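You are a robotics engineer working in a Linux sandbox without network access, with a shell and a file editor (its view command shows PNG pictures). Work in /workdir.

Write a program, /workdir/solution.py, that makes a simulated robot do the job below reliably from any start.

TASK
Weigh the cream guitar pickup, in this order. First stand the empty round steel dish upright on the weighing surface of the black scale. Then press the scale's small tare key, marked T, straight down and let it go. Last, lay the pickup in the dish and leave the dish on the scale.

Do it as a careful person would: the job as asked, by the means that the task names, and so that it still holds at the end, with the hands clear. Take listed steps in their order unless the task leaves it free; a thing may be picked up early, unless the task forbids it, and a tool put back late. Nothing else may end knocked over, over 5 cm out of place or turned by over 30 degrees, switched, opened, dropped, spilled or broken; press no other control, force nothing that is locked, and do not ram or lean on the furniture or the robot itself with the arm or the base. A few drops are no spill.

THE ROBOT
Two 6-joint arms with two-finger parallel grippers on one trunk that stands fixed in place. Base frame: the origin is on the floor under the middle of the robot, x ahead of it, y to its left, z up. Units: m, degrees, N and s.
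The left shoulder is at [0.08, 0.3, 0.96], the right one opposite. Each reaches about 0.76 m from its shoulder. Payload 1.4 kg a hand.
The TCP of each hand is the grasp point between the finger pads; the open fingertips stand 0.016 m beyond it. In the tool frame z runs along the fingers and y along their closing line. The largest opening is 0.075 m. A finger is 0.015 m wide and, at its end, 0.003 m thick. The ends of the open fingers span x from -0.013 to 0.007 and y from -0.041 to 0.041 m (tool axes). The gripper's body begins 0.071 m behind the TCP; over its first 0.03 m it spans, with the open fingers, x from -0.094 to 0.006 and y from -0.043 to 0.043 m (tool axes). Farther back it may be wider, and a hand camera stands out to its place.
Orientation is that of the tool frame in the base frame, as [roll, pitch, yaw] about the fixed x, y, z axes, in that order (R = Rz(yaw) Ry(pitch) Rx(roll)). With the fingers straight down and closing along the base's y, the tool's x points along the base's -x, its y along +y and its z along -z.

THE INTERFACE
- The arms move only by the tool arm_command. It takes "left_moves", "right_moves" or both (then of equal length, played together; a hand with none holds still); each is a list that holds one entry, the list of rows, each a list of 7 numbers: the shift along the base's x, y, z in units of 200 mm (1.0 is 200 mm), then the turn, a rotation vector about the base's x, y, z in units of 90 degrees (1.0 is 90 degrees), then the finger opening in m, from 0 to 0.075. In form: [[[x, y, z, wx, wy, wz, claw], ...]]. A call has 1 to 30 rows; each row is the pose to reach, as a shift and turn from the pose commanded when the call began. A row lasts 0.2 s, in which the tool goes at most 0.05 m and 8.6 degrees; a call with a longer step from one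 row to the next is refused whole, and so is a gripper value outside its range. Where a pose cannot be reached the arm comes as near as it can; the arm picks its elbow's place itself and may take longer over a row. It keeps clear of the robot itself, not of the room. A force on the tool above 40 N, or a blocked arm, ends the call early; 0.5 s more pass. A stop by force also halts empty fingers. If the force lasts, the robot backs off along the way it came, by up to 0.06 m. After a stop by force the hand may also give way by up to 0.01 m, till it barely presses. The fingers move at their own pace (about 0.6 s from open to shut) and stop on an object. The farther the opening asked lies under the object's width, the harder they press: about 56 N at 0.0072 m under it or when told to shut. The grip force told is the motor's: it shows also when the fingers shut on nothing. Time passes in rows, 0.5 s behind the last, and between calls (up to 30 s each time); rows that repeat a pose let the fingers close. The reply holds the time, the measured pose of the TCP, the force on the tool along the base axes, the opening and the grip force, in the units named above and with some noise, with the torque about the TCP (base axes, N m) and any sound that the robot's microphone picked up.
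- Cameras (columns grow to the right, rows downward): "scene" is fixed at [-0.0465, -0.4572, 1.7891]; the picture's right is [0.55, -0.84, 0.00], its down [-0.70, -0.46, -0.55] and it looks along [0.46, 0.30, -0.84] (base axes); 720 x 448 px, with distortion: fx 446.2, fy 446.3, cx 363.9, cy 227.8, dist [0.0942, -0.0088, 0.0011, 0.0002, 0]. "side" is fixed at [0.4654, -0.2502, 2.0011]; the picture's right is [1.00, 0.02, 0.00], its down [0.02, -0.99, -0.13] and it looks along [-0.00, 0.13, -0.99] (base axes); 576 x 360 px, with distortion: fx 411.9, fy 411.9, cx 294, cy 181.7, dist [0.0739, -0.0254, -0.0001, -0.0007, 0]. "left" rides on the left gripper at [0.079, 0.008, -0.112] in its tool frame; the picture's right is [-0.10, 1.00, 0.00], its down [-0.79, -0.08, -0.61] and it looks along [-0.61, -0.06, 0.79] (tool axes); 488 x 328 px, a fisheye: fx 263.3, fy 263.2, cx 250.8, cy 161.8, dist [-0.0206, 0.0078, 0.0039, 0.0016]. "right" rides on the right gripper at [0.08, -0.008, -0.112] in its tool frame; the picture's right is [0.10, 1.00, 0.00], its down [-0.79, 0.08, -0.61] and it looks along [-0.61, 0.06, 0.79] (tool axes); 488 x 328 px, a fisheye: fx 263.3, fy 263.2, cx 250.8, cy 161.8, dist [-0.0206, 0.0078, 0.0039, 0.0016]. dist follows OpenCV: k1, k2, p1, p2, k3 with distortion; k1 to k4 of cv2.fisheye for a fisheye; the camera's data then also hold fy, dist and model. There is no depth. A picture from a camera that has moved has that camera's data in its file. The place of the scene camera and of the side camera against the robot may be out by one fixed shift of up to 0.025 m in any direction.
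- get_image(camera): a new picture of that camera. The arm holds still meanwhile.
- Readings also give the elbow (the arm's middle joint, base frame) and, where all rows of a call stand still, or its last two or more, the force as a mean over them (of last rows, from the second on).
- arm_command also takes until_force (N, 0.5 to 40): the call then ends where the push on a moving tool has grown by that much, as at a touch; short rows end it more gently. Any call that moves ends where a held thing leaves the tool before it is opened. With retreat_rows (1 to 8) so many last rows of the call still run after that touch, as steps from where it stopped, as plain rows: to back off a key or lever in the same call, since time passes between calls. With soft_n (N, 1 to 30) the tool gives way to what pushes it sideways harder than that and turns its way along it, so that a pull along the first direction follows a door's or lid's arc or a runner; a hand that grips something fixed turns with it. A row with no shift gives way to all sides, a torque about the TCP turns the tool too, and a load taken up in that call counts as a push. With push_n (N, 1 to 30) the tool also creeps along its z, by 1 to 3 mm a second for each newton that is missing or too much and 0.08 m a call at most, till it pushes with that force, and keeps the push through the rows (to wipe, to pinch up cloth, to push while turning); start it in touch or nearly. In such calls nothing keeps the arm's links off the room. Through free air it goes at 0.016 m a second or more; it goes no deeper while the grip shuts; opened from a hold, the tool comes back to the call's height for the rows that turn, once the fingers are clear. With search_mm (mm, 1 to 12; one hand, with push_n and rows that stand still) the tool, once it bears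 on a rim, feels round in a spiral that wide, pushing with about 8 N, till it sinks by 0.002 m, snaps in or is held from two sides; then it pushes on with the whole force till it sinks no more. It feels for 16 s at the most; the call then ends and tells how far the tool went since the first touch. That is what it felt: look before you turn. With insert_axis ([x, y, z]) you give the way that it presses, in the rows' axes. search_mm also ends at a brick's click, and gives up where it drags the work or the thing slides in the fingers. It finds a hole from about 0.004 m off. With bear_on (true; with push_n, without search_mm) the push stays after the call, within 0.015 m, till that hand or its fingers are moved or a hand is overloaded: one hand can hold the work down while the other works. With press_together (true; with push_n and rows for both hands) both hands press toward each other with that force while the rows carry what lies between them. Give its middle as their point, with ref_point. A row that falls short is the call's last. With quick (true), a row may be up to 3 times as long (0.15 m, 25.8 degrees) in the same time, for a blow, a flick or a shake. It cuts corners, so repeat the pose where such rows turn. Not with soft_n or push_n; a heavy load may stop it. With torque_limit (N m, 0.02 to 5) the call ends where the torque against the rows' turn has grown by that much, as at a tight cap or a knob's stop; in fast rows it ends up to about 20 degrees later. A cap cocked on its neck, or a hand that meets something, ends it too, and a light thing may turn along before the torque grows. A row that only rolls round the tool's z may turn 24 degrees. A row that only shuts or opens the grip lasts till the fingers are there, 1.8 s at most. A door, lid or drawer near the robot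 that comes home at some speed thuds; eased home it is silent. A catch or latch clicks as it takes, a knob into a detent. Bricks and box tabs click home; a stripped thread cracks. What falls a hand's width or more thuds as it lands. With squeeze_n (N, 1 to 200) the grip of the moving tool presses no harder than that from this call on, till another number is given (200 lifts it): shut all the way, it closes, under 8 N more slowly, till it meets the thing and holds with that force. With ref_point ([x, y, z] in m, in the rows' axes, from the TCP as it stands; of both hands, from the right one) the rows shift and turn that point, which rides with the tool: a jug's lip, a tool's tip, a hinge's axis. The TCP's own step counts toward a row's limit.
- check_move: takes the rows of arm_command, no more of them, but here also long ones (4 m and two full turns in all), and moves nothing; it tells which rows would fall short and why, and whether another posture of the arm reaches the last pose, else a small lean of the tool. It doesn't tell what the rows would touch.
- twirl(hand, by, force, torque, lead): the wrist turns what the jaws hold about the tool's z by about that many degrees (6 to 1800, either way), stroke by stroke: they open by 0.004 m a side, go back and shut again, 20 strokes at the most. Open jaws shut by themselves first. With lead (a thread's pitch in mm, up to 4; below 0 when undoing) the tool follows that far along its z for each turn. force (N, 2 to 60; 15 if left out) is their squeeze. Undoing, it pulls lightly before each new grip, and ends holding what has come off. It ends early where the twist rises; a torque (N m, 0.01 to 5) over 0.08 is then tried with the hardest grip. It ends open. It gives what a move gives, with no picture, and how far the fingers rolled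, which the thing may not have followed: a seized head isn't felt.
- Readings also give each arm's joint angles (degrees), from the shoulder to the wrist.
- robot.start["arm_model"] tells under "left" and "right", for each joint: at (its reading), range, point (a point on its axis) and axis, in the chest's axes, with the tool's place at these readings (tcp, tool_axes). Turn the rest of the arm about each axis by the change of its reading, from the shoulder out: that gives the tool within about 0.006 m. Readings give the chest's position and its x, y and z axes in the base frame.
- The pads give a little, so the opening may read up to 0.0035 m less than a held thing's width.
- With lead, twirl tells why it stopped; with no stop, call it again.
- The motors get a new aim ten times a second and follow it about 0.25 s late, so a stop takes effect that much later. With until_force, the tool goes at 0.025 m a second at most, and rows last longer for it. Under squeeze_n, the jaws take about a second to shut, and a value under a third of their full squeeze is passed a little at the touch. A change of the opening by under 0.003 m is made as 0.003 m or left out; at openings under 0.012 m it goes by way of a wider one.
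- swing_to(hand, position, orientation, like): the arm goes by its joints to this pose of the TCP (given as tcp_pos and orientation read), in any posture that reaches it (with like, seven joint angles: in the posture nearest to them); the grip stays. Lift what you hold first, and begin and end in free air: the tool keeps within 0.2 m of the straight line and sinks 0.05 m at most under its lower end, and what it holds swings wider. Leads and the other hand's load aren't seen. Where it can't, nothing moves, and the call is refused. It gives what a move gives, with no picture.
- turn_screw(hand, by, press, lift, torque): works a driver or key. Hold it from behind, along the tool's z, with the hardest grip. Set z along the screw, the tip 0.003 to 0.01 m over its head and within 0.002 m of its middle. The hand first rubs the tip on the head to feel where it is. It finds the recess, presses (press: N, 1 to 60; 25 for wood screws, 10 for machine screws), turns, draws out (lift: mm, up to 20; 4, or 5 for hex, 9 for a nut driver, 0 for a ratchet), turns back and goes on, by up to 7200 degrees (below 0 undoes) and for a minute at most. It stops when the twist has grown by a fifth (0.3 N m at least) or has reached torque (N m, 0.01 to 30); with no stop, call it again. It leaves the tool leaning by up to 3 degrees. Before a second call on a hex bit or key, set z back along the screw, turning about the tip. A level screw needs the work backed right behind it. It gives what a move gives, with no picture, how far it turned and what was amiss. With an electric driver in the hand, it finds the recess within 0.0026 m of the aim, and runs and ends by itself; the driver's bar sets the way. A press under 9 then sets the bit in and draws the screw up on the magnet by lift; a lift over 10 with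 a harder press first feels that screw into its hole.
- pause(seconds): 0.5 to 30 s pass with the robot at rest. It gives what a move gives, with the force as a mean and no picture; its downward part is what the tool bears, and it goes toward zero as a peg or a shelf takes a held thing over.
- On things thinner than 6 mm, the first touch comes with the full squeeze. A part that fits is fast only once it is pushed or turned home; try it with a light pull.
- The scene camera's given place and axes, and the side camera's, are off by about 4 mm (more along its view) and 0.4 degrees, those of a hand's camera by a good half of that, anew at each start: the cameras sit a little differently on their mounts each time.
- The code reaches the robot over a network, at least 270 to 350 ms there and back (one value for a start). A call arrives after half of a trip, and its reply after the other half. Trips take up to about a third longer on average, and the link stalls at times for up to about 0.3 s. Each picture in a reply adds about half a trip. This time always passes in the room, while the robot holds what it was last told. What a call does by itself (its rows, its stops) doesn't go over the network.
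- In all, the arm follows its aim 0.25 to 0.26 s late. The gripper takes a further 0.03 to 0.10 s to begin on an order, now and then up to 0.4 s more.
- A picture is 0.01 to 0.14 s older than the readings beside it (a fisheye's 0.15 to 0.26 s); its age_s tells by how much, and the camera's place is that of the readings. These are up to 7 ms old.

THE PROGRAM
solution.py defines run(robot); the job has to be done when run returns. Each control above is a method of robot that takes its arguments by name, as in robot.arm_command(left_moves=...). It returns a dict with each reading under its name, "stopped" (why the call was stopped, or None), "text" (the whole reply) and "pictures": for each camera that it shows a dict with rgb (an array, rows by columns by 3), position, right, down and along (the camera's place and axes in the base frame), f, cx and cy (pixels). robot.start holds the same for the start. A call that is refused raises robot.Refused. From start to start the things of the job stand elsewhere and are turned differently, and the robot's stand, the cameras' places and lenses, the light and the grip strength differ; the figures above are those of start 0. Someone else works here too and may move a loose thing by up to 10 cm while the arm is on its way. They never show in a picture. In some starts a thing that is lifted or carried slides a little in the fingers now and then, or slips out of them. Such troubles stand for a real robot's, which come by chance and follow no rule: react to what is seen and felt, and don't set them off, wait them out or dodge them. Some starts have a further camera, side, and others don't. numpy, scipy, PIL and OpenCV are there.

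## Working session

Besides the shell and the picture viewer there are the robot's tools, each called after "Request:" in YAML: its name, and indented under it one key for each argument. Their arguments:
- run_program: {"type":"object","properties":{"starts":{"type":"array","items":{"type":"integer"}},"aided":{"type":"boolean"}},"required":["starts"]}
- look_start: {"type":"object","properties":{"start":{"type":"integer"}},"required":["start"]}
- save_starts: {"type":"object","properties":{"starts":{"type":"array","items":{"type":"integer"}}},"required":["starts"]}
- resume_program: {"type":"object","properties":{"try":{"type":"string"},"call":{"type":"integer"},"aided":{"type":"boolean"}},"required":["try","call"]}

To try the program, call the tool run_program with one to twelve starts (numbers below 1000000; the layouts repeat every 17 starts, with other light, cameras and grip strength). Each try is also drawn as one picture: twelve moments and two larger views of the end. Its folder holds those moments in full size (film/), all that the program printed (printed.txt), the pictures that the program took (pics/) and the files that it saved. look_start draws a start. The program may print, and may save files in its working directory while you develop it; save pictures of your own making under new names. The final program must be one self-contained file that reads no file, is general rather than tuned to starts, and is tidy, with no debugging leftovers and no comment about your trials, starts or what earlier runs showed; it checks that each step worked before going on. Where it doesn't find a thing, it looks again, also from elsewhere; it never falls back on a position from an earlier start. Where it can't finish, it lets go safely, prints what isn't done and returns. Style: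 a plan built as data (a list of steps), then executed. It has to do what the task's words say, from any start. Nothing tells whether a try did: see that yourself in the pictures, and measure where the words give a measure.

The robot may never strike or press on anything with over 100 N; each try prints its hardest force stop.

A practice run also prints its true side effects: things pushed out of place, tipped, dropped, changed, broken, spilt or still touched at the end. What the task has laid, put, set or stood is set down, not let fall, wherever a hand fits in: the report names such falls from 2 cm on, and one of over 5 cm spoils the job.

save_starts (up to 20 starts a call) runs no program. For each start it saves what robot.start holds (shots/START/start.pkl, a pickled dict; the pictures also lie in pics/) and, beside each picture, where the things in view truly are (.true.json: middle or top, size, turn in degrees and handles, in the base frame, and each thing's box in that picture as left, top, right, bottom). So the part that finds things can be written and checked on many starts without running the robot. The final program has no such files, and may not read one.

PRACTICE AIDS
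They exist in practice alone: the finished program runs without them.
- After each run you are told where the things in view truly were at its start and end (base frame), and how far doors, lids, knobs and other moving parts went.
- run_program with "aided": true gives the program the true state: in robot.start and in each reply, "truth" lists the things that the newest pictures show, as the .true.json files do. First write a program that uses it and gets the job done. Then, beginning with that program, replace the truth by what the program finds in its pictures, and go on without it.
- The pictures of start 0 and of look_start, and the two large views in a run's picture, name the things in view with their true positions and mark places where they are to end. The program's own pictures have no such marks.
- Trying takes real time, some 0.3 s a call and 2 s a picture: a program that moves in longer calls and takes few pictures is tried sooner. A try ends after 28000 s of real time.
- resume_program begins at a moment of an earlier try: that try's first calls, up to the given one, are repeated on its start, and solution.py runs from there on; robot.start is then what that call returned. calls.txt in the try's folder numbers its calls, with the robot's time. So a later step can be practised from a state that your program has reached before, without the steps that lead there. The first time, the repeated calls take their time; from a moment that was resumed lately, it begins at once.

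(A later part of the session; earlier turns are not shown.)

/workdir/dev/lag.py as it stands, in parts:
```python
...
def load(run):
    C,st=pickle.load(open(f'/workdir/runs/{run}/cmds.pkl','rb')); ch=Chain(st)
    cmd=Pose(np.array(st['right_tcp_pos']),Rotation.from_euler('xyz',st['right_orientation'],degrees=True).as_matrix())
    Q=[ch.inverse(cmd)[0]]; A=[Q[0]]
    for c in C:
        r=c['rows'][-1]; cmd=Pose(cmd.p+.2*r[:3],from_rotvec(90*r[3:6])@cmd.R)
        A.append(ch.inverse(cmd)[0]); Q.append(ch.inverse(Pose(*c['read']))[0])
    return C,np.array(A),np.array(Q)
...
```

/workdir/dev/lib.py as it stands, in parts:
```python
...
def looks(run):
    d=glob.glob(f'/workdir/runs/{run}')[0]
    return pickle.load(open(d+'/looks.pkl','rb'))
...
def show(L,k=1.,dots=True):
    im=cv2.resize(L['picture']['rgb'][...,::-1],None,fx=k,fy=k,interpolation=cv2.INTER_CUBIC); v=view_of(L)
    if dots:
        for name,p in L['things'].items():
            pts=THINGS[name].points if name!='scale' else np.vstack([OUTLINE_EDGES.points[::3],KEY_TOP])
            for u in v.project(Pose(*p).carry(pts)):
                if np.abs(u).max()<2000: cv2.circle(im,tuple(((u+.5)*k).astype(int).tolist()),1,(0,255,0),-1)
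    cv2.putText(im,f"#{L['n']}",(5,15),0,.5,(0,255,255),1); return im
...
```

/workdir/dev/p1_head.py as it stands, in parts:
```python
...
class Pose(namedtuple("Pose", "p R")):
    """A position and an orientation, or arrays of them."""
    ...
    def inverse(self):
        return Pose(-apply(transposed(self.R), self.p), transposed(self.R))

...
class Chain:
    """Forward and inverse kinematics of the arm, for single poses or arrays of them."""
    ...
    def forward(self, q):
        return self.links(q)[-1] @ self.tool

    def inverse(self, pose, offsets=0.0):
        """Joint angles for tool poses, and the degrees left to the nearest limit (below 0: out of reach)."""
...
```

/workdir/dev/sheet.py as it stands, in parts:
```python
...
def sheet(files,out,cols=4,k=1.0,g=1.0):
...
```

Request:
run_program:
  starts: [183,3012,3013,3014,3015,3016,3017,3018]

```text
start 183: the program ran to its end; ended at 264 s after 98 calls; force stops 2, the hardest at 40 N; side effects: none; picture: runs/033_start183/film.png
truly, at the start (base frame, m): steel parts dish middle [0.632, -0.316, 0.921], turned -16.0 degrees; bench scale pan top [0.608, 0.013, 0.918], turned -90.0 degrees; bench scale tare button middle [0.504, -0.042, 0.919], slid to -0.0 (shut 0.0, open 0.002); cream humbucker pickup middle [0.676, -0.15, 0.909], turned -32.0 degrees; parts dish top [0.632, -0.316, 0.914], turned -16.0 degrees; bench scale middle [0.59, 0.013, 0.909], turned -90.0 degrees; bottom left parts cabinet drawer middle [0.813, -0.264, 0.929], slid to 0.0 (shut 0.0, open 0.125); bottom second parts cabinet drawer middle [0.813, -0.361, 0.929], slid to 0.0 (shut 0.0, open 0.125); third left parts cabinet drawer middle [0.813, -0.264, 1.002], slid to 0.0 (shut 0.0, open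 0.125); third second parts cabinet drawer middle [0.813, -0.361, 1.002], slid to 0.0 (shut 0.0, open 0.125); right cupboard door middle [0.457, -0.425, 0.47], turned to 0.0 degrees (shut 0.0, open 105.0); tremolo spring middle [0.8, -0.482, 0.916], turned -171.0 degrees; spare bridge post middle [0.8, -0.459, 0.995], turned -171.0 degrees; tremolo spring middle [0.812, -0.458, 0.916], turned -180.0 degrees; bottom third parts cabinet drawer middle [0.813, -0.458, 0.929], slid to 0.0 (shut 0.0, open 0.125); spare bridge post middle [0.812, -0.435, 0.995], turned 180.0 degrees
truly, at the end (base frame, m): steel parts dish middle [0.615, 0.017, 0.939], turned 37.0 degrees; bench scale pan top [0.608, 0.013, 0.918], turned -90.0 degrees; bench scale tare button middle [0.504, -0.042, 0.919], slid to -0.0 (shut 0.0, open 0.002); cream humbucker pickup middle [0.62, 0.022, 0.941], turned 26.0 degrees; parts dish top [0.615, 0.017, 0.932], turned 37.0 degrees; bench scale middle [0.59, 0.013, 0.909], turned -90.0 degrees; amber control knob middle [0.795, -0.362, 0.993], turned -180.0 degrees; second second parts cabinet drawer middle [0.813, -0.361, 1.075], slid to 0.0 (shut 0.0, open 0.125); third second parts cabinet drawer middle [0.813, -0.361, 1.002], slid to 0.0 (shut 0.0, open 0.125); second left parts cabinet drawer middle [0.813, -0.264, 1.075], slid to 0.0 (shut 0.0, open 0.125); third left parts cabinet drawer middle [0.813, -0.264, 1.002], slid to 0.0 (shut 0.0, open 0.125); top second parts cabinet drawer middle [0.813, -0.361, 1.148], slid to 0.0 (shut 0.0, open 0.125); bottom second parts cabinet drawer middle [0.813, -0.361, 0.929], slid to 0.0 (shut 0.0, open 0.125); second third parts cabinet drawer middle [0.813, -0.458, 1.075], slid to 0.0 (shut 0.0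, open 0.125); third third parts cabinet drawer middle [0.813, -0.458, 1.002], slid to 0.0 (shut 0.0, open 0.125); top left parts cabinet drawer middle [0.813, -0.264, 1.148], slid to 0.0 (shut 0.0, open 0.125)
truly, parts that move: bench scale tare button slides from 0 (shut) to 2 (open) mm: -0 at the start, -0 to 2 on the way, -0 at the end; bottom left parts cabinet drawer slides from 0 (shut) to 125 (open) mm: 0 at the start, 0 to 0 on the way, 0 at the end; bottom second parts cabinet drawer slides from 0 (shut) to 125 (open) mm: 0 at the start, 0 to 0 on the way, 0 at the end; third left parts cabinet drawer slides from 0 (shut) to 125 (open) mm: 0 at the start, 0 to 0 on the way, 0 at the end; third second parts cabinet drawer slides from 0 (shut) to 125 (open) mm: 0 at the start, 0 to 0 on the way, 0 at the end; right cupboard door turns from 0 (shut) to 105 (open) degrees: 0 at the start, 0 to 0 on the way, 0 at the end; bottom third parts cabinet drawer slides from 0 (shut) to 125 (open) mm: 0 at the start, 0 to 0 on the way, 0 at the end; second left parts cabinet drawer slides from 0 (shut) to 125 (open) mm: 0 at the start, 0 to 0 on the way, 0 at the end
Trying to lay the pickup in the dish: the move ended early: stopped in row 5 (right hand): the force on the tool passed its limit at 40 N (the readings are from after the stop); the commanded pose is now the measured one.
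Trying to get clear: the move ended early: stopped in row 6 (right hand): the force on the tool passed its limit at 40 N (the readings are from after the stop); the commanded pose is now the measured one.
Done: the pickup lies in the dish on the tared scale.

start 3012: the program ran to its end; ended at 223 s after 99 calls; force stops 0; side effects: none; picture: runs/033_start3012/film.png
truly, at the start (base frame, m): steel parts dish middle [0.589, -0.345, 0.921], turned 10.0 degrees; bench scale pan top [0.608, 0.019, 0.918], turned -90.0 degrees; bench scale tare button middle [0.504, -0.036, 0.919], slid to -0.0 (shut 0.0, open 0.002); cream humbucker pickup middle [0.532, -0.194, 0.909], turned 104.0 degrees; parts dish top [0.589, -0.345, 0.914], turned 10.0 degrees; bench scale middle [0.59, 0.019, 0.909], turned -90.0 degrees
truly, at the end (base frame, m): steel parts dish middle [0.614, 0.018, 0.939], turned 38.0 degrees; bench scale pan top [0.608, 0.019, 0.918], turned -90.0 degrees; bench scale tare button middle [0.504, -0.036, 0.919], slid to -0.0 (shut 0.0, open 0.002); cream humbucker pickup middle [0.621, 0.025, 0.941], turned 120.0 degrees; parts dish top [0.614, 0.018, 0.932], turned 38.0 degrees; bench scale middle [0.59, 0.019, 0.909], turned -90.0 degrees; amber control knob middle [0.795, -0.362, 0.993], turned -180.0 degrees; potentiometer middle [0.794, -0.362, 1.073], turned 180.0 degrees; potentiometer middle [0.794, -0.265, 1.073], turned 180.0 degrees; black control knob middle [0.794, -0.265, 0.993], turned -180.0 degrees; neck screw middle [0.778, -0.268, 0.915], turned -171.0 degrees; third second parts cabinet drawer middle [0.813, -0.361, 1.002], slid to 0.0 (shut 0.0, open 0.125); second second parts cabinet drawer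 middle [0.813, -0.361, 1.075], slid to 0.0 (shut 0.0, open 0.125); third left parts cabinet drawer middle [0.813, -0.264, 1.002], slid to 0.0 (shut 0.0, open 0.125); bottom second parts cabinet drawer middle [0.813, -0.361, 0.929], slid to 0.0 (shut 0.0, open 0.125); second left parts cabinet drawer middle [0.813, -0.264, 1.075], slid to 0.0 (shut 0.0, open 0.125)
truly, parts that move: bench scale tare button slides from 0 (shut) to 2 (open) mm: -0 at the start, -0 to 2 on the way, -0 at the end; third second parts cabinet drawer slides from 0 (shut) to 125 (open) mm: 0 at the start, 0 to 0 on the way, 0 at the end; second second parts cabinet drawer slides from 0 (shut) to 125 (open) mm: 0 at the start, 0 to 0 on the way, 0 at the end; third left parts cabinet drawer slides from 0 (shut) to 125 (open) mm: 0 at the start, 0 to 0 on the way, 0 at the end; second left parts cabinet drawer slides from 0 (shut) to 125 (open) mm: 0 at the start, 0 to 0 on the way, 0 at the end; bottom second parts cabinet drawer slides from 0 (shut) to 125 (open) mm: 0 at the start, 0 to 0 on the way, 0 at the end; bottom left parts cabinet drawer slides from 0 (shut) to 125 (open) mm: 0 at the start, 0 to 0 on the way, 0 at the end; top left parts cabinet drawer slides from 0 (shut) to 125 (open) mm: 0 at the start, 0 to 0 on the way, 0 at the end
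Done: the pickup lies in the dish on the tared scale.

start 3013: the program ran to its end; ended at 184 s after 77 calls; force stops 0; side effects: none; picture: runs/033_start3013/film.png
truly, at the start (base frame, m): steel parts dish middle [0.614, -0.358, 0.921], turned 29.0 degrees; bench scale pan top [0.572, -0.02, 0.918], turned -90.0 degrees; bench scale tare button middle [0.468, -0.075, 0.919], slid to -0.0 (shut 0.0, open 0.002); cream humbucker pickup middle [0.501, -0.218, 0.909], turned 178.0 degrees; parts dish top [0.614, -0.358, 0.914], turned 29.0 degrees; bench scale middle [0.554, -0.02, 0.909], turned -90.0 degrees
truly, at the end (base frame, m): steel parts dish middle [0.573, -0.018, 0.939], turned 48.0 degrees; bench scale pan top [0.572, -0.02, 0.918], turned -90.0 degrees; bench scale tare button middle [0.468, -0.075, 0.919], slid to -0.0 (shut 0.0, open 0.002); cream humbucker pickup middle [0.579, -0.012, 0.941], turned -152.0 degrees; parts dish top [0.573, -0.018, 0.932], turned 48.0 degrees; bench scale middle [0.554, -0.02, 0.909], turned -90.0 degrees; amber control knob middle [0.795, -0.362, 0.993], turned -180.0 degrees; black control knob middle [0.794, -0.265, 0.993], turned -180.0 degrees; third second parts cabinet drawer middle [0.813, -0.361, 1.002], slid to 0.0 (shut 0.0, open 0.125); second second parts cabinet drawer middle [0.813, -0.361, 1.075], slid to 0.0 (shut 0.0, open 0.125); third left parts cabinet drawer middle [0.813, -0.264, 1.002], slid to 0.0 (shut 0.0, open 0.125); second left parts cabinet drawer middle [0.813, -0.264, 1.075], slid to 0.0 (shut 0.0, open 0.125); bottom second parts cabinet drawer middle [0.813, -0.361, 0.929], slid to 0.0 (shut 0.0, open 0.125); third third parts cabinet drawer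 middle [0.813, -0.458, 1.002], slid to 0.0 (shut 0.0, open 0.125); second third parts cabinet drawer middle [0.813, -0.458, 1.075], slid to 0.0 (shut 0.0, open 0.125); top second parts cabinet drawer middle [0.813, -0.361, 1.148], slid to 0.0 (shut 0.0, open 0.125)
truly, parts that move: bench scale tare button slides from 0 (shut) to 2 (open) mm: -0 at the start, -0 to 2 on the way, -0 at the end; third second parts cabinet drawer slides from 0 (shut) to 125 (open) mm: 0 at the start, 0 to 0 on the way, 0 at the end; second second parts cabinet drawer slides from 0 (shut) to 125 (open) mm: 0 at the start, 0 to 0 on the way, 0 at the end; third left parts cabinet drawer slides from 0 (shut) to 125 (open) mm: 0 at the start, 0 to 0 on the way, 0 at the end; second left parts cabinet drawer slides from 0 (shut) to 125 (open) mm: 0 at the start, 0 to 0 on the way, 0 at the end; bottom second parts cabinet drawer slides from 0 (shut) to 125 (open) mm: 0 at the start, 0 to 0 on the way, 0 at the end; third third parts cabinet drawer slides from 0 (shut) to 125 (open) mm: 0 at the start, 0 to 0 on the way, 0 at the end; bottom left parts cabinet drawer slides from 0 (shut) to 125 (open) mm: 0 at the start, 0 to 0 on the way, 0 at the end
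Done: the pickup lies in the dish on the tared scale.

start 3014: the program ran to its end; ended at 232 s after 91 calls; force stops 0; side effects: none; picture: runs/033_start3014/film.png
truly, at the start (base frame, m): steel parts dish middle [0.557, -0.399, 0.921], turned 123.0 degrees; bench scale pan top [0.608, 0.012, 0.918], turned -90.0 degrees; bench scale tare button middle [0.504, -0.043, 0.919], slid to -0.0 (shut 0.0, open 0.002); cream humbucker pickup middle [0.625, -0.155, 0.909], turned 149.0 degrees; parts dish top [0.557, -0.399, 0.914], turned 123.0 degrees; bench scale middle [0.59, 0.012, 0.909], turned -90.0 degrees
truly, at the end (base frame, m): steel parts dish middle [0.605, 0.012, 0.939], turned -174.0 degrees; bench scale pan top [0.608, 0.012, 0.918], turned -90.0 degrees; bench scale tare button middle [0.504, -0.043, 0.919], slid to -0.0 (shut 0.0, open 0.002); cream humbucker pickup middle [0.61, 0.018, 0.941], turned -150.0 degrees; parts dish top [0.605, 0.012, 0.932], turned -174.0 degrees; bench scale middle [0.59, 0.012, 0.909], turned -90.0 degrees; amber control knob middle [0.795, -0.362, 0.993], turned -180.0 degrees; neck screw middle [0.778, -0.268, 0.915], turned -171.0 degrees; third second parts cabinet drawer middle [0.813, -0.361, 1.002], slid to 0.0 (shut 0.0, open 0.125); second second parts cabinet drawer middle [0.813, -0.361, 1.075], slid to 0.0 (shut 0.0, open 0.125); third left parts cabinet drawer middle [0.813, -0.264, 1.002], slid to 0.0 (shut 0.0, open 0.125); second left parts cabinet drawer middle [0.813, -0.264, 1.075], slid to 0.0 (shut 0.0, open 0.125); bottom second parts cabinet drawer middle [0.813, -0.361, 0.929], slid to 0.0 (shut 0.0, open 0.125); third third parts cabinet drawer middle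 [0.813, -0.458, 1.002], slid to 0.0 (shut 0.0, open 0.125); second third parts cabinet drawer middle [0.813, -0.458, 1.075], slid to 0.0 (shut 0.0, open 0.125); top second parts cabinet drawer middle [0.813, -0.361, 1.148], slid to 0.0 (shut 0.0, open 0.125)
truly, parts that move: bench scale tare button slides from 0 (shut) to 2 (open) mm: -0 at the start, -0 to 1.9 on the way, -0 at the end; third second parts cabinet drawer slides from 0 (shut) to 125 (open) mm: 0 at the start, 0 to 0 on the way, 0 at the end; second second parts cabinet drawer slides from 0 (shut) to 125 (open) mm: 0 at the start, 0 to 0 on the way, 0 at the end; third left parts cabinet drawer slides from 0 (shut) to 125 (open) mm: 0 at the start, 0 to 0 on the way, 0 at the end; second left parts cabinet drawer slides from 0 (shut) to 125 (open) mm: 0 at the start, 0 to 0 on the way, 0 at the end; bottom second parts cabinet drawer slides from 0 (shut) to 125 (open) mm: 0 at the start, 0 to 0 on the way, 0 at the end; bottom left parts cabinet drawer slides from 0 (shut) to 125 (open) mm: 0 at the start, 0 to 0 on the way, 0 at the end; top left parts cabinet drawer slides from 0 (shut) to 125 (open) mm: 0 at the start, 0 to 0 on the way, 0 at the end
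Trying to lay the pickup in the dish: the fingers do not get round the pickup.
Done: the pickup lies in the dish on the tared scale.

start 3015: the program ran to its end; ended at 210 s after 91 calls; force stops 0; side effects: none; picture: runs/033_start3015/film.png
truly, at the start (base frame, m): steel parts dish middle [0.628, -0.339, 0.921], turned -91.0 degrees; bench scale pan top [0.608, 0.014, 0.918], turned -90.0 degrees; bench scale tare button middle [0.504, -0.041, 0.919], slid to -0.0 (shut 0.0, open 0.002); cream humbucker pickup middle [0.692, -0.163, 0.909], turned -100.0 degrees; parts dish top [0.628, -0.339, 0.914], turned -91.0 degrees; bench scale middle [0.59, 0.014, 0.909], turned -90.0 degrees; neck screw middle [0.778, -0.268, 0.915], turned -171.0 degrees; amber control knob middle [0.795, -0.362, 0.993], turned -180.0 degrees; bottom left parts cabinet drawer middle [0.813, -0.264, 0.929], slid to 0.0 (shut 0.0, open 0.125); bottom second parts cabinet drawer middle [0.813, -0.361, 0.929], slid to 0.0 (shut 0.0, open 0.125); third left parts cabinet drawer middle [0.813, -0.264, 1.002], slid to 0.0 (shut 0.0, open 0.125); third second parts cabinet drawer middle [0.813, -0.361, 1.002], slid to 0.0 (shut 0.0, open 0.125); potentiometer middle [0.794, -0.265, 1.073], turned 180.0 degrees; right cupboard door middle [0.457, -0.425, 0.47], turned to 0.0 degrees (shut 0.0, open 105.0); potentiometer middle [0.794, -0.362, 1.073], turned 180.0 degrees; tremolo spring middle [0.8, -0.482, 0.916], turned -171.0 degrees
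truly, at the end (base frame, m): steel parts dish middle [0.606, 0.023, 0.939], turned -41.0 degrees; bench scale pan top [0.608, 0.014, 0.918], turned -90.0 degrees; bench scale tare button middle [0.504, -0.041, 0.919], slid to -0.0 (shut 0.0, open 0.002); cream humbucker pickup middle [0.606, 0.026, 0.941], turned -60.0 degrees; parts dish top [0.606, 0.023, 0.932], turned -41.0 degrees; bench scale middle [0.59, 0.014, 0.909], turned -90.0 degrees; amber control knob middle [0.795, -0.362, 0.993], turned -180.0 degrees; potentiometer middle [0.794, -0.362, 1.073], turned 180.0 degrees; potentiometer middle [0.794, -0.265, 1.073], turned 180.0 degrees; neck screw middle [0.778, -0.268, 0.915], turned -171.0 degrees; third second parts cabinet drawer middle [0.813, -0.361, 1.002], slid to 0.0 (shut 0.0, open 0.125); second second parts cabinet drawer middle [0.813, -0.361, 1.075], slid to 0.0 (shut 0.0, open 0.125); third left parts cabinet drawer middle [0.813, -0.264, 1.002], slid to 0.0 (shut 0.0, open 0.125); bottom second parts cabinet drawer middle [0.813, -0.361, 0.929], slid to 0.0 (shut 0.0, open 0.125); third third parts cabinet drawer middle [0.813, -0.458, 1.002], slid to 0.0 (shut 0.0, open 0.125); second left parts cabinet drawer middle [0.813, -0.264, 1.075], slid to 0.0 (shut 0.0, open 0.125)
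truly, parts that move: bench scale tare button slides from 0 (shut) to 2 (open) mm: -0 at the start, -0 to 2 on the way, -0 at the end; bottom left parts cabinet drawer slides from 0 (shut) to 125 (open) mm: 0 at the start, 0 to 0 on the way, 0 at the end; bottom second parts cabinet drawer slides from 0 (shut) to 125 (open) mm: 0 at the start, 0 to 0 on the way, 0 at the end; third left parts cabinet drawer slides from 0 (shut) to 125 (open) mm: 0 at the start, 0 to 0 on the way, 0 at the end; third second parts cabinet drawer slides from 0 (shut) to 125 (open) mm: 0 at the start, 0 to 0 on the way, 0 at the end; right cupboard door turns from 0 (shut) to 105 (open) degrees: 0 at the start, 0 to 0 on the way, 0 at the end; second left parts cabinet drawer slides from 0 (shut) to 125 (open) mm: 0 at the start, 0 to 0 on the way, 0 at the end; second second parts cabinet drawer slides from 0 (shut) to 125 (open) mm: 0 at the start, 0 to 0 on the way, 0 at the end
Done: the pickup lies in the dish on the tared scale.

start 3016: the program ran to its end; ended at 195 s after 82 calls; force stops 0; side effects: none; picture: runs/033_start3016/film.png
truly, at the start (base frame, m): steel parts dish middle [0.524, -0.393, 0.921], turned -161.0 degrees; bench scale pan top [0.608, -0.061, 0.918], turned -90.0 degrees; bench scale tare button middle [0.504, -0.116, 0.919], slid to -0.0 (shut 0.0, open 0.002); cream humbucker pickup middle [0.571, -0.197, 0.909], turned -154.0 degrees; parts dish top [0.524, -0.393, 0.914], turned -161.0 degrees; bench scale middle [0.59, -0.061, 0.909], turned -90.0 degrees
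truly, at the end (base frame, m): steel parts dish middle [0.605, -0.058, 0.939], turned -106.0 degrees; bench scale pan top [0.608, -0.061, 0.918], turned -90.0 degrees; bench scale tare button middle [0.504, -0.116, 0.919], slid to -0.0 (shut 0.0, open 0.002); cream humbucker pickup middle [0.601, -0.059, 0.941], turned -156.0 degrees; parts dish top [0.605, -0.058, 0.932], turned -106.0 degrees; bench scale middle [0.59, -0.061, 0.909], turned -90.0 degrees; amber control knob middle [0.795, -0.362, 0.993], turned -180.0 degrees; third second parts cabinet drawer middle [0.813, -0.361, 1.002], slid to 0.0 (shut 0.0, open 0.125); second second parts cabinet drawer middle [0.813, -0.361, 1.075], slid to 0.0 (shut 0.0, open 0.125); third left parts cabinet drawer middle [0.813, -0.264, 1.002], slid to 0.0 (shut 0.0, open 0.125); bottom second parts cabinet drawer middle [0.813, -0.361, 0.929], slid to 0.0 (shut 0.0, open 0.125); second left parts cabinet drawer middle [0.813, -0.264, 1.075], slid to 0.0 (shut 0.0, open 0.125); third third parts cabinet drawer middle [0.813, -0.458, 1.002], slid to 0.0 (shut 0.0, open 0.125); second third parts cabinet drawer middle [0.813, -0.458, 1.075], slid to 0.0 (shut 0.0, open 0.125); top second parts cabinet drawer middle [0.813, -0.361, 1.148], slid to 0.0 (shut 0.0, open 0.125); bottom left parts cabinet drawer middle [0.813, -0.264, 0.929], slid to 0.0 (shut 0.0, open 0.125)
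truly, parts that move: bench scale tare button slides from 0 (shut) to 2 (open) mm: -0 at the start, -0 to 2 on the way, -0 at the end; third second parts cabinet drawer slides from 0 (shut) to 125 (open) mm: 0 at the start, 0 to 0 on the way, 0 at the end; second second parts cabinet drawer slides from 0 (shut) to 125 (open) mm: 0 at the start, 0 to 0 on the way, 0 at the end; third left parts cabinet drawer slides from 0 (shut) to 125 (open) mm: 0 at the start, 0 to 0 on the way, 0 at the end; second left parts cabinet drawer slides from 0 (shut) to 125 (open) mm: 0 at the start, 0 to 0 on the way, 0 at the end; bottom second parts cabinet drawer slides from 0 (shut) to 125 (open) mm: 0 at the start, 0 to 0 on the way, 0 at the end; third third parts cabinet drawer slides from 0 (shut) to 125 (open) mm: 0 at the start, 0 to 0 on the way, 0 at the end; bottom left parts cabinet drawer slides from 0 (shut) to 125 (open) mm: 0 at the start, 0 to 0 on the way, 0 at the end
Done: the pickup lies in the dish on the tared scale.

start 3017: the program ran to its end; ended at 190 s after 80 calls; force stops 0; side effects: none; picture: runs/033_start3017/film.png
truly, at the start (base frame, m): steel parts dish middle [0.654, -0.394, 0.921], turned -20.0 degrees; bench scale pan top [0.603, -0.07, 0.918], turned -90.0 degrees; bench scale tare button middle [0.499, -0.125, 0.919], slid to -0.0 (shut 0.0, open 0.002); cream humbucker pickup middle [0.64, -0.206, 0.909], turned -145.0 degrees; parts dish top [0.654, -0.394, 0.914], turned -20.0 degrees; bench scale middle [0.585, -0.07, 0.909], turned -90.0 degrees
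truly, at the end (base frame, m): steel parts dish middle [0.607, -0.071, 0.939], turned 10.0 degrees; bench scale pan top [0.603, -0.07, 0.918], turned -90.0 degrees; bench scale tare button middle [0.499, -0.125, 0.919], slid to -0.0 (shut 0.0, open 0.002); cream humbucker pickup middle [0.608, -0.077, 0.941], turned -158.0 degrees; parts dish top [0.607, -0.071, 0.932], turned 10.0 degrees; bench scale middle [0.585, -0.07, 0.909], turned -90.0 degrees; potentiometer middle [0.844, -0.315, 1.073], turned 180.0 degrees; neck screw middle [0.828, -0.318, 0.915], turned -171.0 degrees; amber control knob middle [0.845, -0.412, 0.993], turned -180.0 degrees; potentiometer middle [0.844, -0.412, 1.073], turned 180.0 degrees
truly, parts that move: bench scale tare button slides from 0 (shut) to 2 (open) mm: -0 at the start, -0 to 2 on the way, -0 at the end; third left parts cabinet drawer slides from 0 (shut) to 125 (open) mm: 0 at the start, 0 to 0 on the way, 0 at the end; bottom left parts cabinet drawer slides from 0 (shut) to 125 (open) mm: 0 at the start, 0 to 0 on the way, 0 at the end; second left parts cabinet drawer slides from 0 (shut) to 125 (open) mm: 0 at the start, 0 to 0 on the way, 0 at the end; top left parts cabinet drawer slides from 0 (shut) to 125 (open) mm: 0 at the start, 0 to 0 on the way, 0 at the end; third second parts cabinet drawer slides from 0 (shut) to 125 (open) mm: 0 at the start, 0 to 0 on the way, 0 at the end; bottom second parts cabinet drawer slides from 0 (shut) to 125 (open) mm: 0 at the start, 0 to 0 on the way, 0 at the end; second second parts cabinet drawer slides from 0 (shut) to 125 (open) mm: 0 at the start, 0 to 0 on the way, 0 at the end
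Done: the pickup lies in the dish on the tared scale.

start 3018: the program ran to its end; ended at 197 s after 81 calls; force stops 0; side effects: none; picture: runs/033_start3018/film.png
truly, at the start (base frame, m): steel parts dish middle [0.523, -0.419, 0.921], turned -44.0 degrees; bench scale pan top [0.608, -0.073, 0.918], turned -90.0 degrees; bench scale tare button middle [0.504, -0.128, 0.919], slid to -0.0 (shut 0.0, open 0.002); cream humbucker pickup middle [0.514, -0.241, 0.909], turned -161.0 degrees; parts dish top [0.523, -0.419, 0.914], turned -44.0 degrees; bench scale middle [0.59, -0.073, 0.909], turned -90.0 degrees
truly, at the end (base frame, m): steel parts dish middle [0.606, -0.076, 0.939], turned -21.0 degrees; bench scale pan top [0.608, -0.073, 0.918], turned -90.0 degrees; bench scale tare button middle [0.504, -0.128, 0.919], slid to -0.0 (shut 0.0, open 0.002); cream humbucker pickup middle [0.609, -0.076, 0.941], turned -157.0 degrees; parts dish top [0.606, -0.076, 0.932], turned -21.0 degrees; bench scale middle [0.59, -0.073, 0.909], turned -90.0 degrees; amber control knob middle [0.795, -0.362, 0.993], turned -180.0 degrees; black control knob middle [0.794, -0.265, 0.993], turned -180.0 degrees; neck screw middle [0.778, -0.268, 0.915], turned -171.0 degrees; pickup height spring middle [0.801, -0.435, 1.062], turned -171.0 degrees; third second parts cabinet drawer middle [0.813, -0.361, 1.002], slid to 0.0 (shut 0.0, open 0.125); second second parts cabinet drawer middle [0.813, -0.361, 1.075], slid to 0.0 (shut 0.0, open 0.125); third left parts cabinet drawer middle [0.813, -0.264, 1.002], slid to 0.0 (shut 0.0, open 0.125); second left parts cabinet drawer middle [0.813, -0.264, 1.075], slid to 0.0 (shut 0.0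, open 0.125); bottom second parts cabinet drawer middle [0.813, -0.361, 0.929], slid to 0.0 (shut 0.0, open 0.125); third third parts cabinet drawer middle [0.813, -0.458, 1.002], slid to 0.0 (shut 0.0, open 0.125)
truly, parts that move: bench scale tare button slides from 0 (shut) to 2 (open) mm: -0 at the start, -0 to 2 on the way, -0 at the end; third second parts cabinet drawer slides from 0 (shut) to 125 (open) mm: 0 at the start, 0 to 0 on the way, 0 at the end; second second parts cabinet drawer slides from 0 (shut) to 125 (open) mm: 0 at the start, 0 to 0 on the way, 0 at the end; third left parts cabinet drawer slides from 0 (shut) to 125 (open) mm: 0 at the start, 0 to 0 on the way, 0 at the end; second left parts cabinet drawer slides from 0 (shut) to 125 (open) mm: 0 at the start, 0 to 0 on the way, 0 at the end; bottom left parts cabinet drawer slides from 0 (shut) to 125 (open) mm: 0 at the start, 0 to 0 on the way, 0 at the end; top left parts cabinet drawer slides from 0 (shut) to 125 (open) mm: 0 at the start, 0 to 0 on the way, 0 at the end; bottom second parts cabinet drawer slides from 0 (shut) to 125 (open) mm: 0 at the start, 0 to 0 on the way, 0 at the end
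Done: the pickup lies in the dish on the tared scale.
```

```bash
cd /workdir/runs; awk '/== move_pickup/{f=1} f' 033_start183/dbg.txt | head -42 | cut -c1-165; echo; awk '/== move_pickup/{f=1} f' 033_start3014/dbg.txt | head -22 | cut -c1-165
```

```text
== move_pickup
  #56 t137 n9 g[ 573.4 -177.8 1006.3] e[ 1.2  2.  -6.9] a0.9 F[6.5 2.4 2.2] gap 75.1/0   
LOOK #57 scale_seen False weight None q [ 0.  -0.4  2.2  4.2  1.2 -2.9] scale [569.4  12.  902.3] 0.4 slack [0. 0. 0.]
SPOT pickup [ 654.5 -155.9  902.3] 148.8 score 0.85  
GRASP cost 2.6 Grip(name='pickup', opening=0.058, least_gap=0.031, most_gap=0.04, release=0.011, weight=1.2)
== take
== approach
  #58 t144 n8 g[ 626.9 -144.   970.9] e[1.4 0.3 2.4] a0.4 F[-2.3 -1.5 -0.1] gap 58.0/0   
LOOK #59 scale_seen False weight None q [ 0.  -0.4  2.2  4.2  1.2 -2.9] scale [569.4  12.  902.3] 0.4 slack [0. 0. 0.]
MEASURE #59 pickup score 0.81 [ 661.9 -151.2  902.3] tilt 0.0 vs expected [7.4 4.6 0. ] [ 0.   0.  -1.1] 
  #60 t147 n7 g[ 645.6 -143.9  942.9] e[ -5.   -0.2 -18.6] a2.6 F[ 3.3  2.  -0.5] gap 58.0/0   
== approach TROUBLE the move ended early: stopped in row 5 (right hand): the force on the tool passed its limit at 40 N (the readings are from after the stop); the c
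== take TROUBLE the move ended early: stopped in row 5 (right hand): the force on the tool passed its limit at 40 N (the readings are from after the stop); the comma
== move_pickup TROUBLE the move ended early: stopped in row 5 (right hand): the force on the tool passed its limit at 40 N (the readings are from after the stop); th
== recover
  #62 t150 n1 g[ 637.9 -146.2  931.6] e[ 1.3  0.8 -2.8] a0.1 F[13.1  6.6  0.6] gap 58.0/0   stops so far: 1, the hardest at 40 N
== recover TROUBLE the move ended early: stopped in row 6 (right hand): the force on the tool passed its limit at 40 N (the readings are from after the stop); the co
== move_pickup
  #64 t157 n15 g[ 605.1 -164.6  988.8] e[ 3.   4.3 13.3] a2.0 F[-4.4 -0.7 -3. ] gap 75.1/0   stops so far: 2, the hardest at 40 N
LOOK #65 scale_seen True weight False q [ 0.1 -0.1  1.5  4.9  0.9 -3.6] scale [568.2  14.2 903.3] 1.3 slack [ 0.9  1.7 -0.1]
SPOT pickup [ 661.7 -149.8  903.3] 148.7 score 0.69  
GRASP cost 3.2 Grip(name='pickup', opening=0.058, least_gap=0.031, most_gap=0.04, release=0.011, weight=1.2)
== take
== approach
  #66 t164 n16 g[ 632.8 -140.7  974.3] e[3.1 3.  6.8] a1.4 F[ 0.1 -0.2  1.4] gap 58.0/0   stops so far: 2, the hardest at 40 N
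LOOK #67 scale_seen False weight None q [ 0.1 -0.1  1.5  4.9  0.9 -3.6] scale [568.2  14.2 903.3] 1.3 slack [0. 0. 0.]
MEASURE #67 pickup score 0.88 [ 655.7 -150.9  903.3] tilt 0.0 vs expected [-5.9 -1.2  0. ] [ 0.   0.  -0.5] 
  #68 t168 n6 g[ 638.6 -145.6  946.3] e[ 2.   3.8 -4. ] a0.4 F[4.7 3.7 0.5] gap 58.0/0   stops so far: 2, the hardest at 40 N
  #69 t169 n2 g[ 638.6 -145.6  946.3] e[-1.4 -1.1  9.8] a0.9 F[7.7 4.2 1.5] gap 58.0/0   stops so far: 2, the hardest at 40 N
  #70 t171 n2 g[ 638.6 -145.6  946.3] e[1.5 1.5 9.2] a1.3 F[-6.2 -1.1 -0.2] gap 58.0/0   stops so far: 2, the hardest at 40 N
  #71 t173 n2 g[ 638.6 -145.6  946.3] e[-1.1 -1.6 -3.2] a0.5 F[3.  1.9 1.1] gap 58.0/0   stops so far: 2, the hardest at 40 N
  #72 t174 n2 g[ 638.6 -145.6  946.3] e[ 0.7 -0.4  1.3] a0.2 F[-3.6 -1.4 -1.1] gap 58.0/0   stops so far: 2, the hardest at 40 N
 settle 1.5 trim [-0.2  1.5 -1.   1.3  0.1 -0.1] q [ 20.   50.2  47.6  35.9 116.6  39.5]
  #73 t177 n7 g[ 647.6 -148.8  924.3] e[-0.1 -0.6 -1.4] a0.4 F[-5.9 -1.8 -0.8] gap 58.0/0   stops so far: 2, the hardest at 40 N
 settle 1.6 trim [-0.2  1.5 -1.   1.3  0.1 -0.1] q [ 19.3  52.7  48.7  32.5 116.3  39.3]
  #74 t179 n3 g[ 647.6 -148.8  924.3] e[-0.   0.2 -1.3] a0.5 F[-8.2 -2.6  0.1] gap 34.4/51   stops so far: 2, the hardest at 40 N
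  #75 t182 n7 g[ 631.2 -143.   963. ] e[1.8 0.8 7.3] a1.2 F[ 0.6 -0.9 -2.5] gap 34.4/50   stops so far: 2, the hardest at 40 N
  #76 t184 n3 g[ 631.2 -143.   963. ] e[ 0.5  1.4 -1.6] a0.5 F[-7.4 -4.1 -4.3] gap 34.4/50   stops so far: 2, the hardest at 40 N
 settle 2.2 trim [ 0.  -0.5 -0.3 -0.5  0.2 -0. ] q [ 20.5  48.6  47.3  38.  116.3  40.1]
  #77 t189 n18 g[ 569.3   -2.6 1002.9] e[ 3.8 -0.1  9.8] a1.8 F[6.3 3.  1.1] gap 34.4/50   stops so far: 2, the hardest at 40 N
  #78 t190 n1 g[ 569.3   -2.6 1002.9] e[ 3.6 -0.3  9.5] a1.6 F[-0.5  0.  -1.9] gap 34.4/50   stops so far: 2, the hardest at 40 N
  #79 t192 n1 g[ 569.3   -2.6 1002.9] e[ 0.   1.6 -1.2] a0.3 F[7.  3.4 2. ] gap 34.4/51   stops so far: 2, the hardest at 40 N

== move_pickup
  #51 t134 n8 g[ 546.  -168.7 1011.8] e[-0.1  1.  -2. ] a0.7 F[1.4 0.9 2.2] gap 74.7/0   
LOOK #52 scale_seen True weight False q [ 0.1 -0.5  1.3  1.9 -0.3  2.7] scale [577.8  18.9 900.3] 0.7 slack [-0.3 -0.3  0. ]
SPOT pickup [ 616.4 -150.   900.3] 149.3 score 0.86  
GRASP cost 1.7 Grip(name='pickup', opening=0.058, least_gap=0.031, most_gap=0.04, release=0.011, weight=1.2)
== take
== approach
  #53 t141 n10 g[ 586.6 -132.3  969.2] e[ 1.7  1.  -0.6] a0.4 F[2.1 0.3 1.4] gap 57.7/0   
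LOOK #54 scale_seen False weight None q [ 0.1 -0.5  1.3  1.9 -0.3  2.7] scale [577.8  18.9 900.3] 0.7 slack [0. 0. 0.]
MEASURE #54 pickup score 0.86 [ 617.1 -151.2  900.3] tilt 0.0 vs expected [ 0.7 -1.1  0. ] [0.  0.  0.8] 
  #55 t145 n6 g[ 596.8 -139.5  941.2] e[-1.3  0.4 -3.5] a0.4 F[6.  3.6 0.5] gap 57.7/0   
  #56 t146 n1 g[ 596.8 -139.5  941.2] e[1.5 0.6 5.9] a0.5 F[-2.8 -0.2 -1.2] gap 57.7/0   
  #57 t148 n1 g[ 596.8 -139.5  941.2] e[-1.1  0.8 -6.3] a0.3 F[5.5 2.8 2.5] gap 57.7/0   
  #58 t150 n1 g[ 596.8 -139.5  941.2] e[-1.1 -0.8 -3.2] a0.5 F[-1.5 -0.9 -2.8] gap 57.7/0   
  #59 t151 n1 g[ 596.8 -139.5  941.2] e[0.5 0.9 8.3] a0.6 F[4.  1.3 0.5] gap 57.7/0   
 settle 8.3 trim [-0.2 -0.2 -1.1  0.6 -0.1 -0.1] q [ 23.5  48.8  48.   50.  124.2  41.6]
  #60 t154 n6 g[ 604.5 -143.9  919.2] e[1.1 0.2 9.9] a1.0 F[-0.5  0.3  1.6] gap 57.7/0   
 settle 9.9 trim [-0.2 -0.2 -1.1  0.6 -0.1 -0.1] q [ 22.7  49.9  50.9  45.4 124.1  41. ]
== approach TROUBLE the fingers do not get round the pickup
== take TROUBLE the fingers do not get round the pickup
== move_pickup TROUBLE the fingers do not get round the pickup
== recover
```

```bash
cd /workdir/dev; sed -n 58,65p /workdir/runs/033_start183/calls.txt; python3 - <<'E'
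from lib import *
d='/workdir/runs/033_start183'
cmds,start=pickle.load(open(d+'/cmds.pkl','rb')); ch=Chain(start); print(ch.low,ch.high,ch.straight)
for c in cmds:
    if c['n'] in (56,58,60,62,64,66,68,69):
        r=c['rows']; q=ch.inverse(Pose(*c['read']))[0]
        print(c['n'],'aim0',r[0],'\n   aim',r[-1],'miss',q-r[-1],'F',c['F'],'T',c['T'])
Ls=looks('033_start183')
sheet([show(L,.9,True) for L in Ls if L['n'] in (57,59,65,67)],'/workdir/view/s.png',2)
E
```

```text
58 143.8 s arm_command
59 144.1 s get_image
60 147.2 s arm_command
61 148.9 s arm_command
62 150.4 s arm_command
63 152.4 s arm_command
64 156.7 s arm_command
65 157.0 s get_image
[-148.    -88.     20.77  -88.      2.   -118.  ] [173. 118. 175.  88. 178. 118.] 13.769660969225
56 aim0 [32.52 38.1  48.66 57.56 88.44  2.63] 
   aim [13.25 38.52 50.64 50.3  88.4   2.53] miss [ 0.29  0.44 -0.65  0.34  0.1  -0.06] F [6.5, 2.4, 2.2] T [0.0, 0.05, 0.01]
58 aim0 [14.48 40.17 48.57 49.88 92.55  6.92] 
   aim [ 21.85  52.99  37.1   46.62 120.16  37.35] miss [-0.18 -0.48 -0.26  0.28 -0.44 -0.55] F [-2.3, -1.5, -0.1] T [-0.01, 0.02, 0.04]
60 aim0 [ 21.53  53.41  36.75  47.16 120.18  37.38] 
   aim [ 20.98  60.3   29.79  47.47 120.48  37.84] miss [ 0.29  0.7   1.03  0.35 -0.31 -0.18] F [3.3, 2.0, -0.5] T [-0.01, 0.09, -0.03]
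62 aim0 [ 21.23  60.1   30.87  48.73 120.38  37.59] 
   aim [ 21.23  60.1   30.87  48.73 120.38  37.59] miss [ 0.01  0.52 -0.35 -0.21 -0.06 -0.08] F [13.1, 6.6, 0.6] T [-0.01, 0.11, 0.05]
64 aim0 [ 21.71  57.86  30.27  56.85 119.13  33.42] 
   aim [ 17.1   44.92  43.26  50.22  90.4  -34.6 ] miss [-0.12  3.9  -9.55  5.99 -1.51  1.06] F [-4.4, -0.7, -3.0] T [-0.02, -0.04, -0.06]
66 aim0 [ 17.58  46.34  43.19  49.75  92.52 -29.87] 
   aim [ 20.79  50.61  41.98  42.   117.5   40.02] miss [-0.04 -0.6  -1.22 -0.02 -0.47  0.08] F [0.1, -0.2, 1.4] T [0.0, 0.05, 0.08]
68 aim0 [ 20.44  50.57  42.91  41.1  116.85  39.5 ] 
   aim [ 19.94  50.84  48.1   35.51 116.49  39.26] miss [ 0.38  0.08 -0.51 -0.35  0.2   0.43] F [4.7, 3.7, 0.5] T [-0.04, 0.05, -0.06]
69 aim0 [ 19.94  49.96  48.1   35.98 116.94  39.25] 
   aim [ 19.7   49.02  48.31  36.76 117.18  39.07] miss [ 0.35 -0.26  0.42 -1.26 -0.35  0.39] F [7.7, 4.2, 1.5] T [-0.02, 0.02, 0.0]
```

View /workdir/view/s.png

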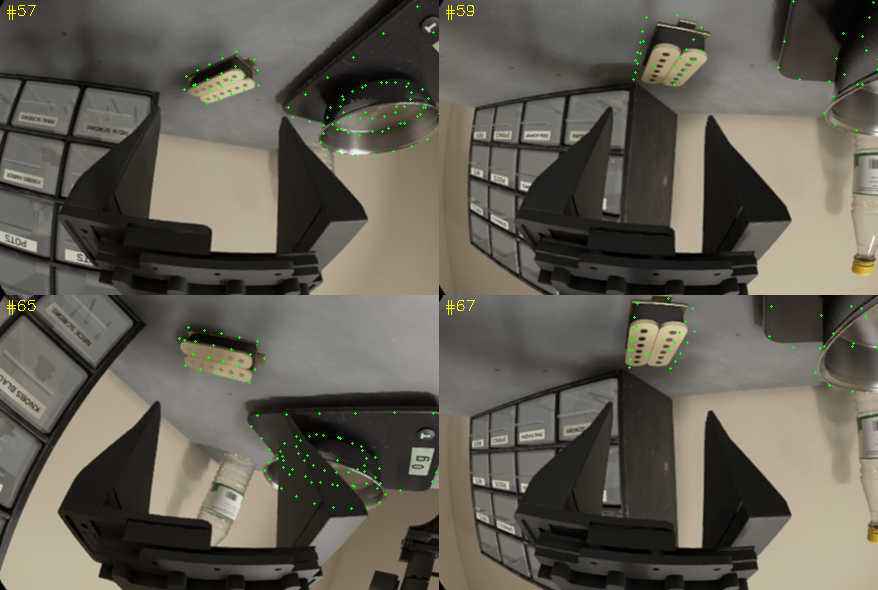

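```bash
cd /workdir/dev; cat > t_bend.py <<'E'
from lib import *
rows=[];mins=[]
for d in sorted(glob.glob('/workdir/runs/02[03]*')+glob.glob('/workdir/runs/03[023]*')):
    cmds,start=pickle.load(open(d+'/cmds.pkl','rb')); ch=Chain(start); m=99
    for c in cmds:
        q=ch.inverse(Pose(*c['read']))[0]; b=c['rows'][-1][2]-ch.straight; m=min(m,b)
        rows.append((b,np.linalg.norm(c['F'][:2]),np.linalg.norm(c['read'][0]-ch.forward(c['rows'][-1]).p)*1e3))
    mins.append(round(float(m)))
a=np.array(rows)
for lo,hi in ((0,18),(18,21),(21,25),(25,30),(30,35),(35,45),(45,200)):
    s=a[(a[:,0]>=lo)&(a[:,0]<hi)]
    if len(s): print(lo,hi,len(s),'F',np.percentile(s[:,1],[50,90,100]),'miss',np.percentile(s[:,2],[50,90,100]))
print(sorted(mins))
E
python3 t_bend.py
```

```text
0 18 5 F [ 4.03 12.24 14.67] miss [ 8.14 15.76 15.96]
18 21 6 F [5.86 9.2  9.61] miss [15.   21.12 24.4 ]
21 25 20 F [ 3.65  8.71 10.31] miss [ 7.63 19.91 21.92]
25 30 367 F [ 4.17  7.81 15.28] miss [ 5.25 16.05 42.28]
30 35 604 F [ 4.02  7.67 14.45] miss [ 5.47 20.01 40.8 ]
35 45 1256 F [ 4.07  7.23 14.13] miss [ 5.6  19.5  42.57]
45 200 1187 F [ 2.44  5.77 10.72] miss [ 5.67 21.45 36.07]
[8, 9, 16, 20, 21, 24, 25, 26, 26, 26, 26, 26, 26, 26, 27, 27, 27, 27, 27, 27, 27, 27, 27, 27, 27, 27, 27, 27, 27, 27, 27, 27, 27, 27, 27, 27, 28, 28, 28, 28, 29, 29, 29, 29, 29, 29, 29, 31]
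```

```bash
cd /workdir/dev; cat > t_settle.py <<'E'
import re,glob,numpy as np
np.set_printoptions(precision=2,suppress=True)
pairs=[];fin=[]
for d in sorted(glob.glob('/workdir/runs/02[03]*')+glob.glob('/workdir/runs/03[03]*')):
    seq=[]
    for l in open(d+'/dbg.txt'):
        m=re.match(r'  #\d+ t\d+ n(\d+) g\[(.*?)\] e\[(.*?)\]',l)
        if m: seq.append((m[2],np.array(m[3].split(),float)))
        elif l.startswith(' settle') and seq:
            s=[e for g,e in seq if g==seq[-1][0]]
            fin.append((len(s),float(l.split()[1])))
            pairs+=[(k,s[k][2],s[k+1][2]) for k in range(len(s)-1)]; seq=[]
        elif not l.startswith('  #'): seq=[]
p=np.array(pairs); f=np.array(fin)
print(len(f),'final',np.percentile(f[:,1],[50,80,90,95,99,100]),'n moves',np.bincount(f[:,0].astype(int)))
for k in range(4):
  for lo,hi in((0,2),(2,4),(4,7),(7,11),(11,40)):
    s=p[(p[:,0]==k)&(np.abs(p[:,1])>=lo)&(np.abs(p[:,1])<hi)]
    if len(s)>3: print(k,lo,hi,len(s),'next (signed like before)',np.percentile(s[:,2]*np.sign(s[:,1]),[10,50,90]))
E
python3 t_settle.py
```

```text
562 final [ 1.6   2.3   3.1   3.8  10.95 14.5 ] n moves [  0 217 195  94  33  21   2]
0 0 2 90 next (signed like before) [-2.82  0.3   2.81]
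0 2 4 137 next (signed like before) [-2.7   0.3   3.08]
0 4 7 82 next (signed like before) [-2.8  2.2  5. ]
0 7 11 20 next (signed like before) [-0.97  5.    7.19]
0 11 40 16 next (signed like before) [-0.25  4.75 12.3 ]
1 0 2 19 next (signed like before) [-3.12  0.1   4.6 ]
1 2 4 67 next (signed like before) [-2.84  0.4   3.84]
1 4 7 53 next (signed like before) [-5.6 -0.1  3. ]
1 7 11 11 next (signed like before) [-7.2 -0.4  6.4]
2 0 2 5 next (signed like before) [-0.96  1.1   2.1 ]
2 2 4 19 next (signed like before) [-3.  -0.1  1.3]
2 4 7 27 next (signed like before) [-6.18  0.3   2.32]
2 7 11 5 next (signed like before) [-4.1   0.2   2.12]
3 0 2 5 next (signed like before) [-5.4 -1.1  1.2]
3 2 4 12 next (signed like before) [-6.13 -1.5   0.54]
3 4 7 4 next (signed like before) [-3.47 -3.05  2.06]
```

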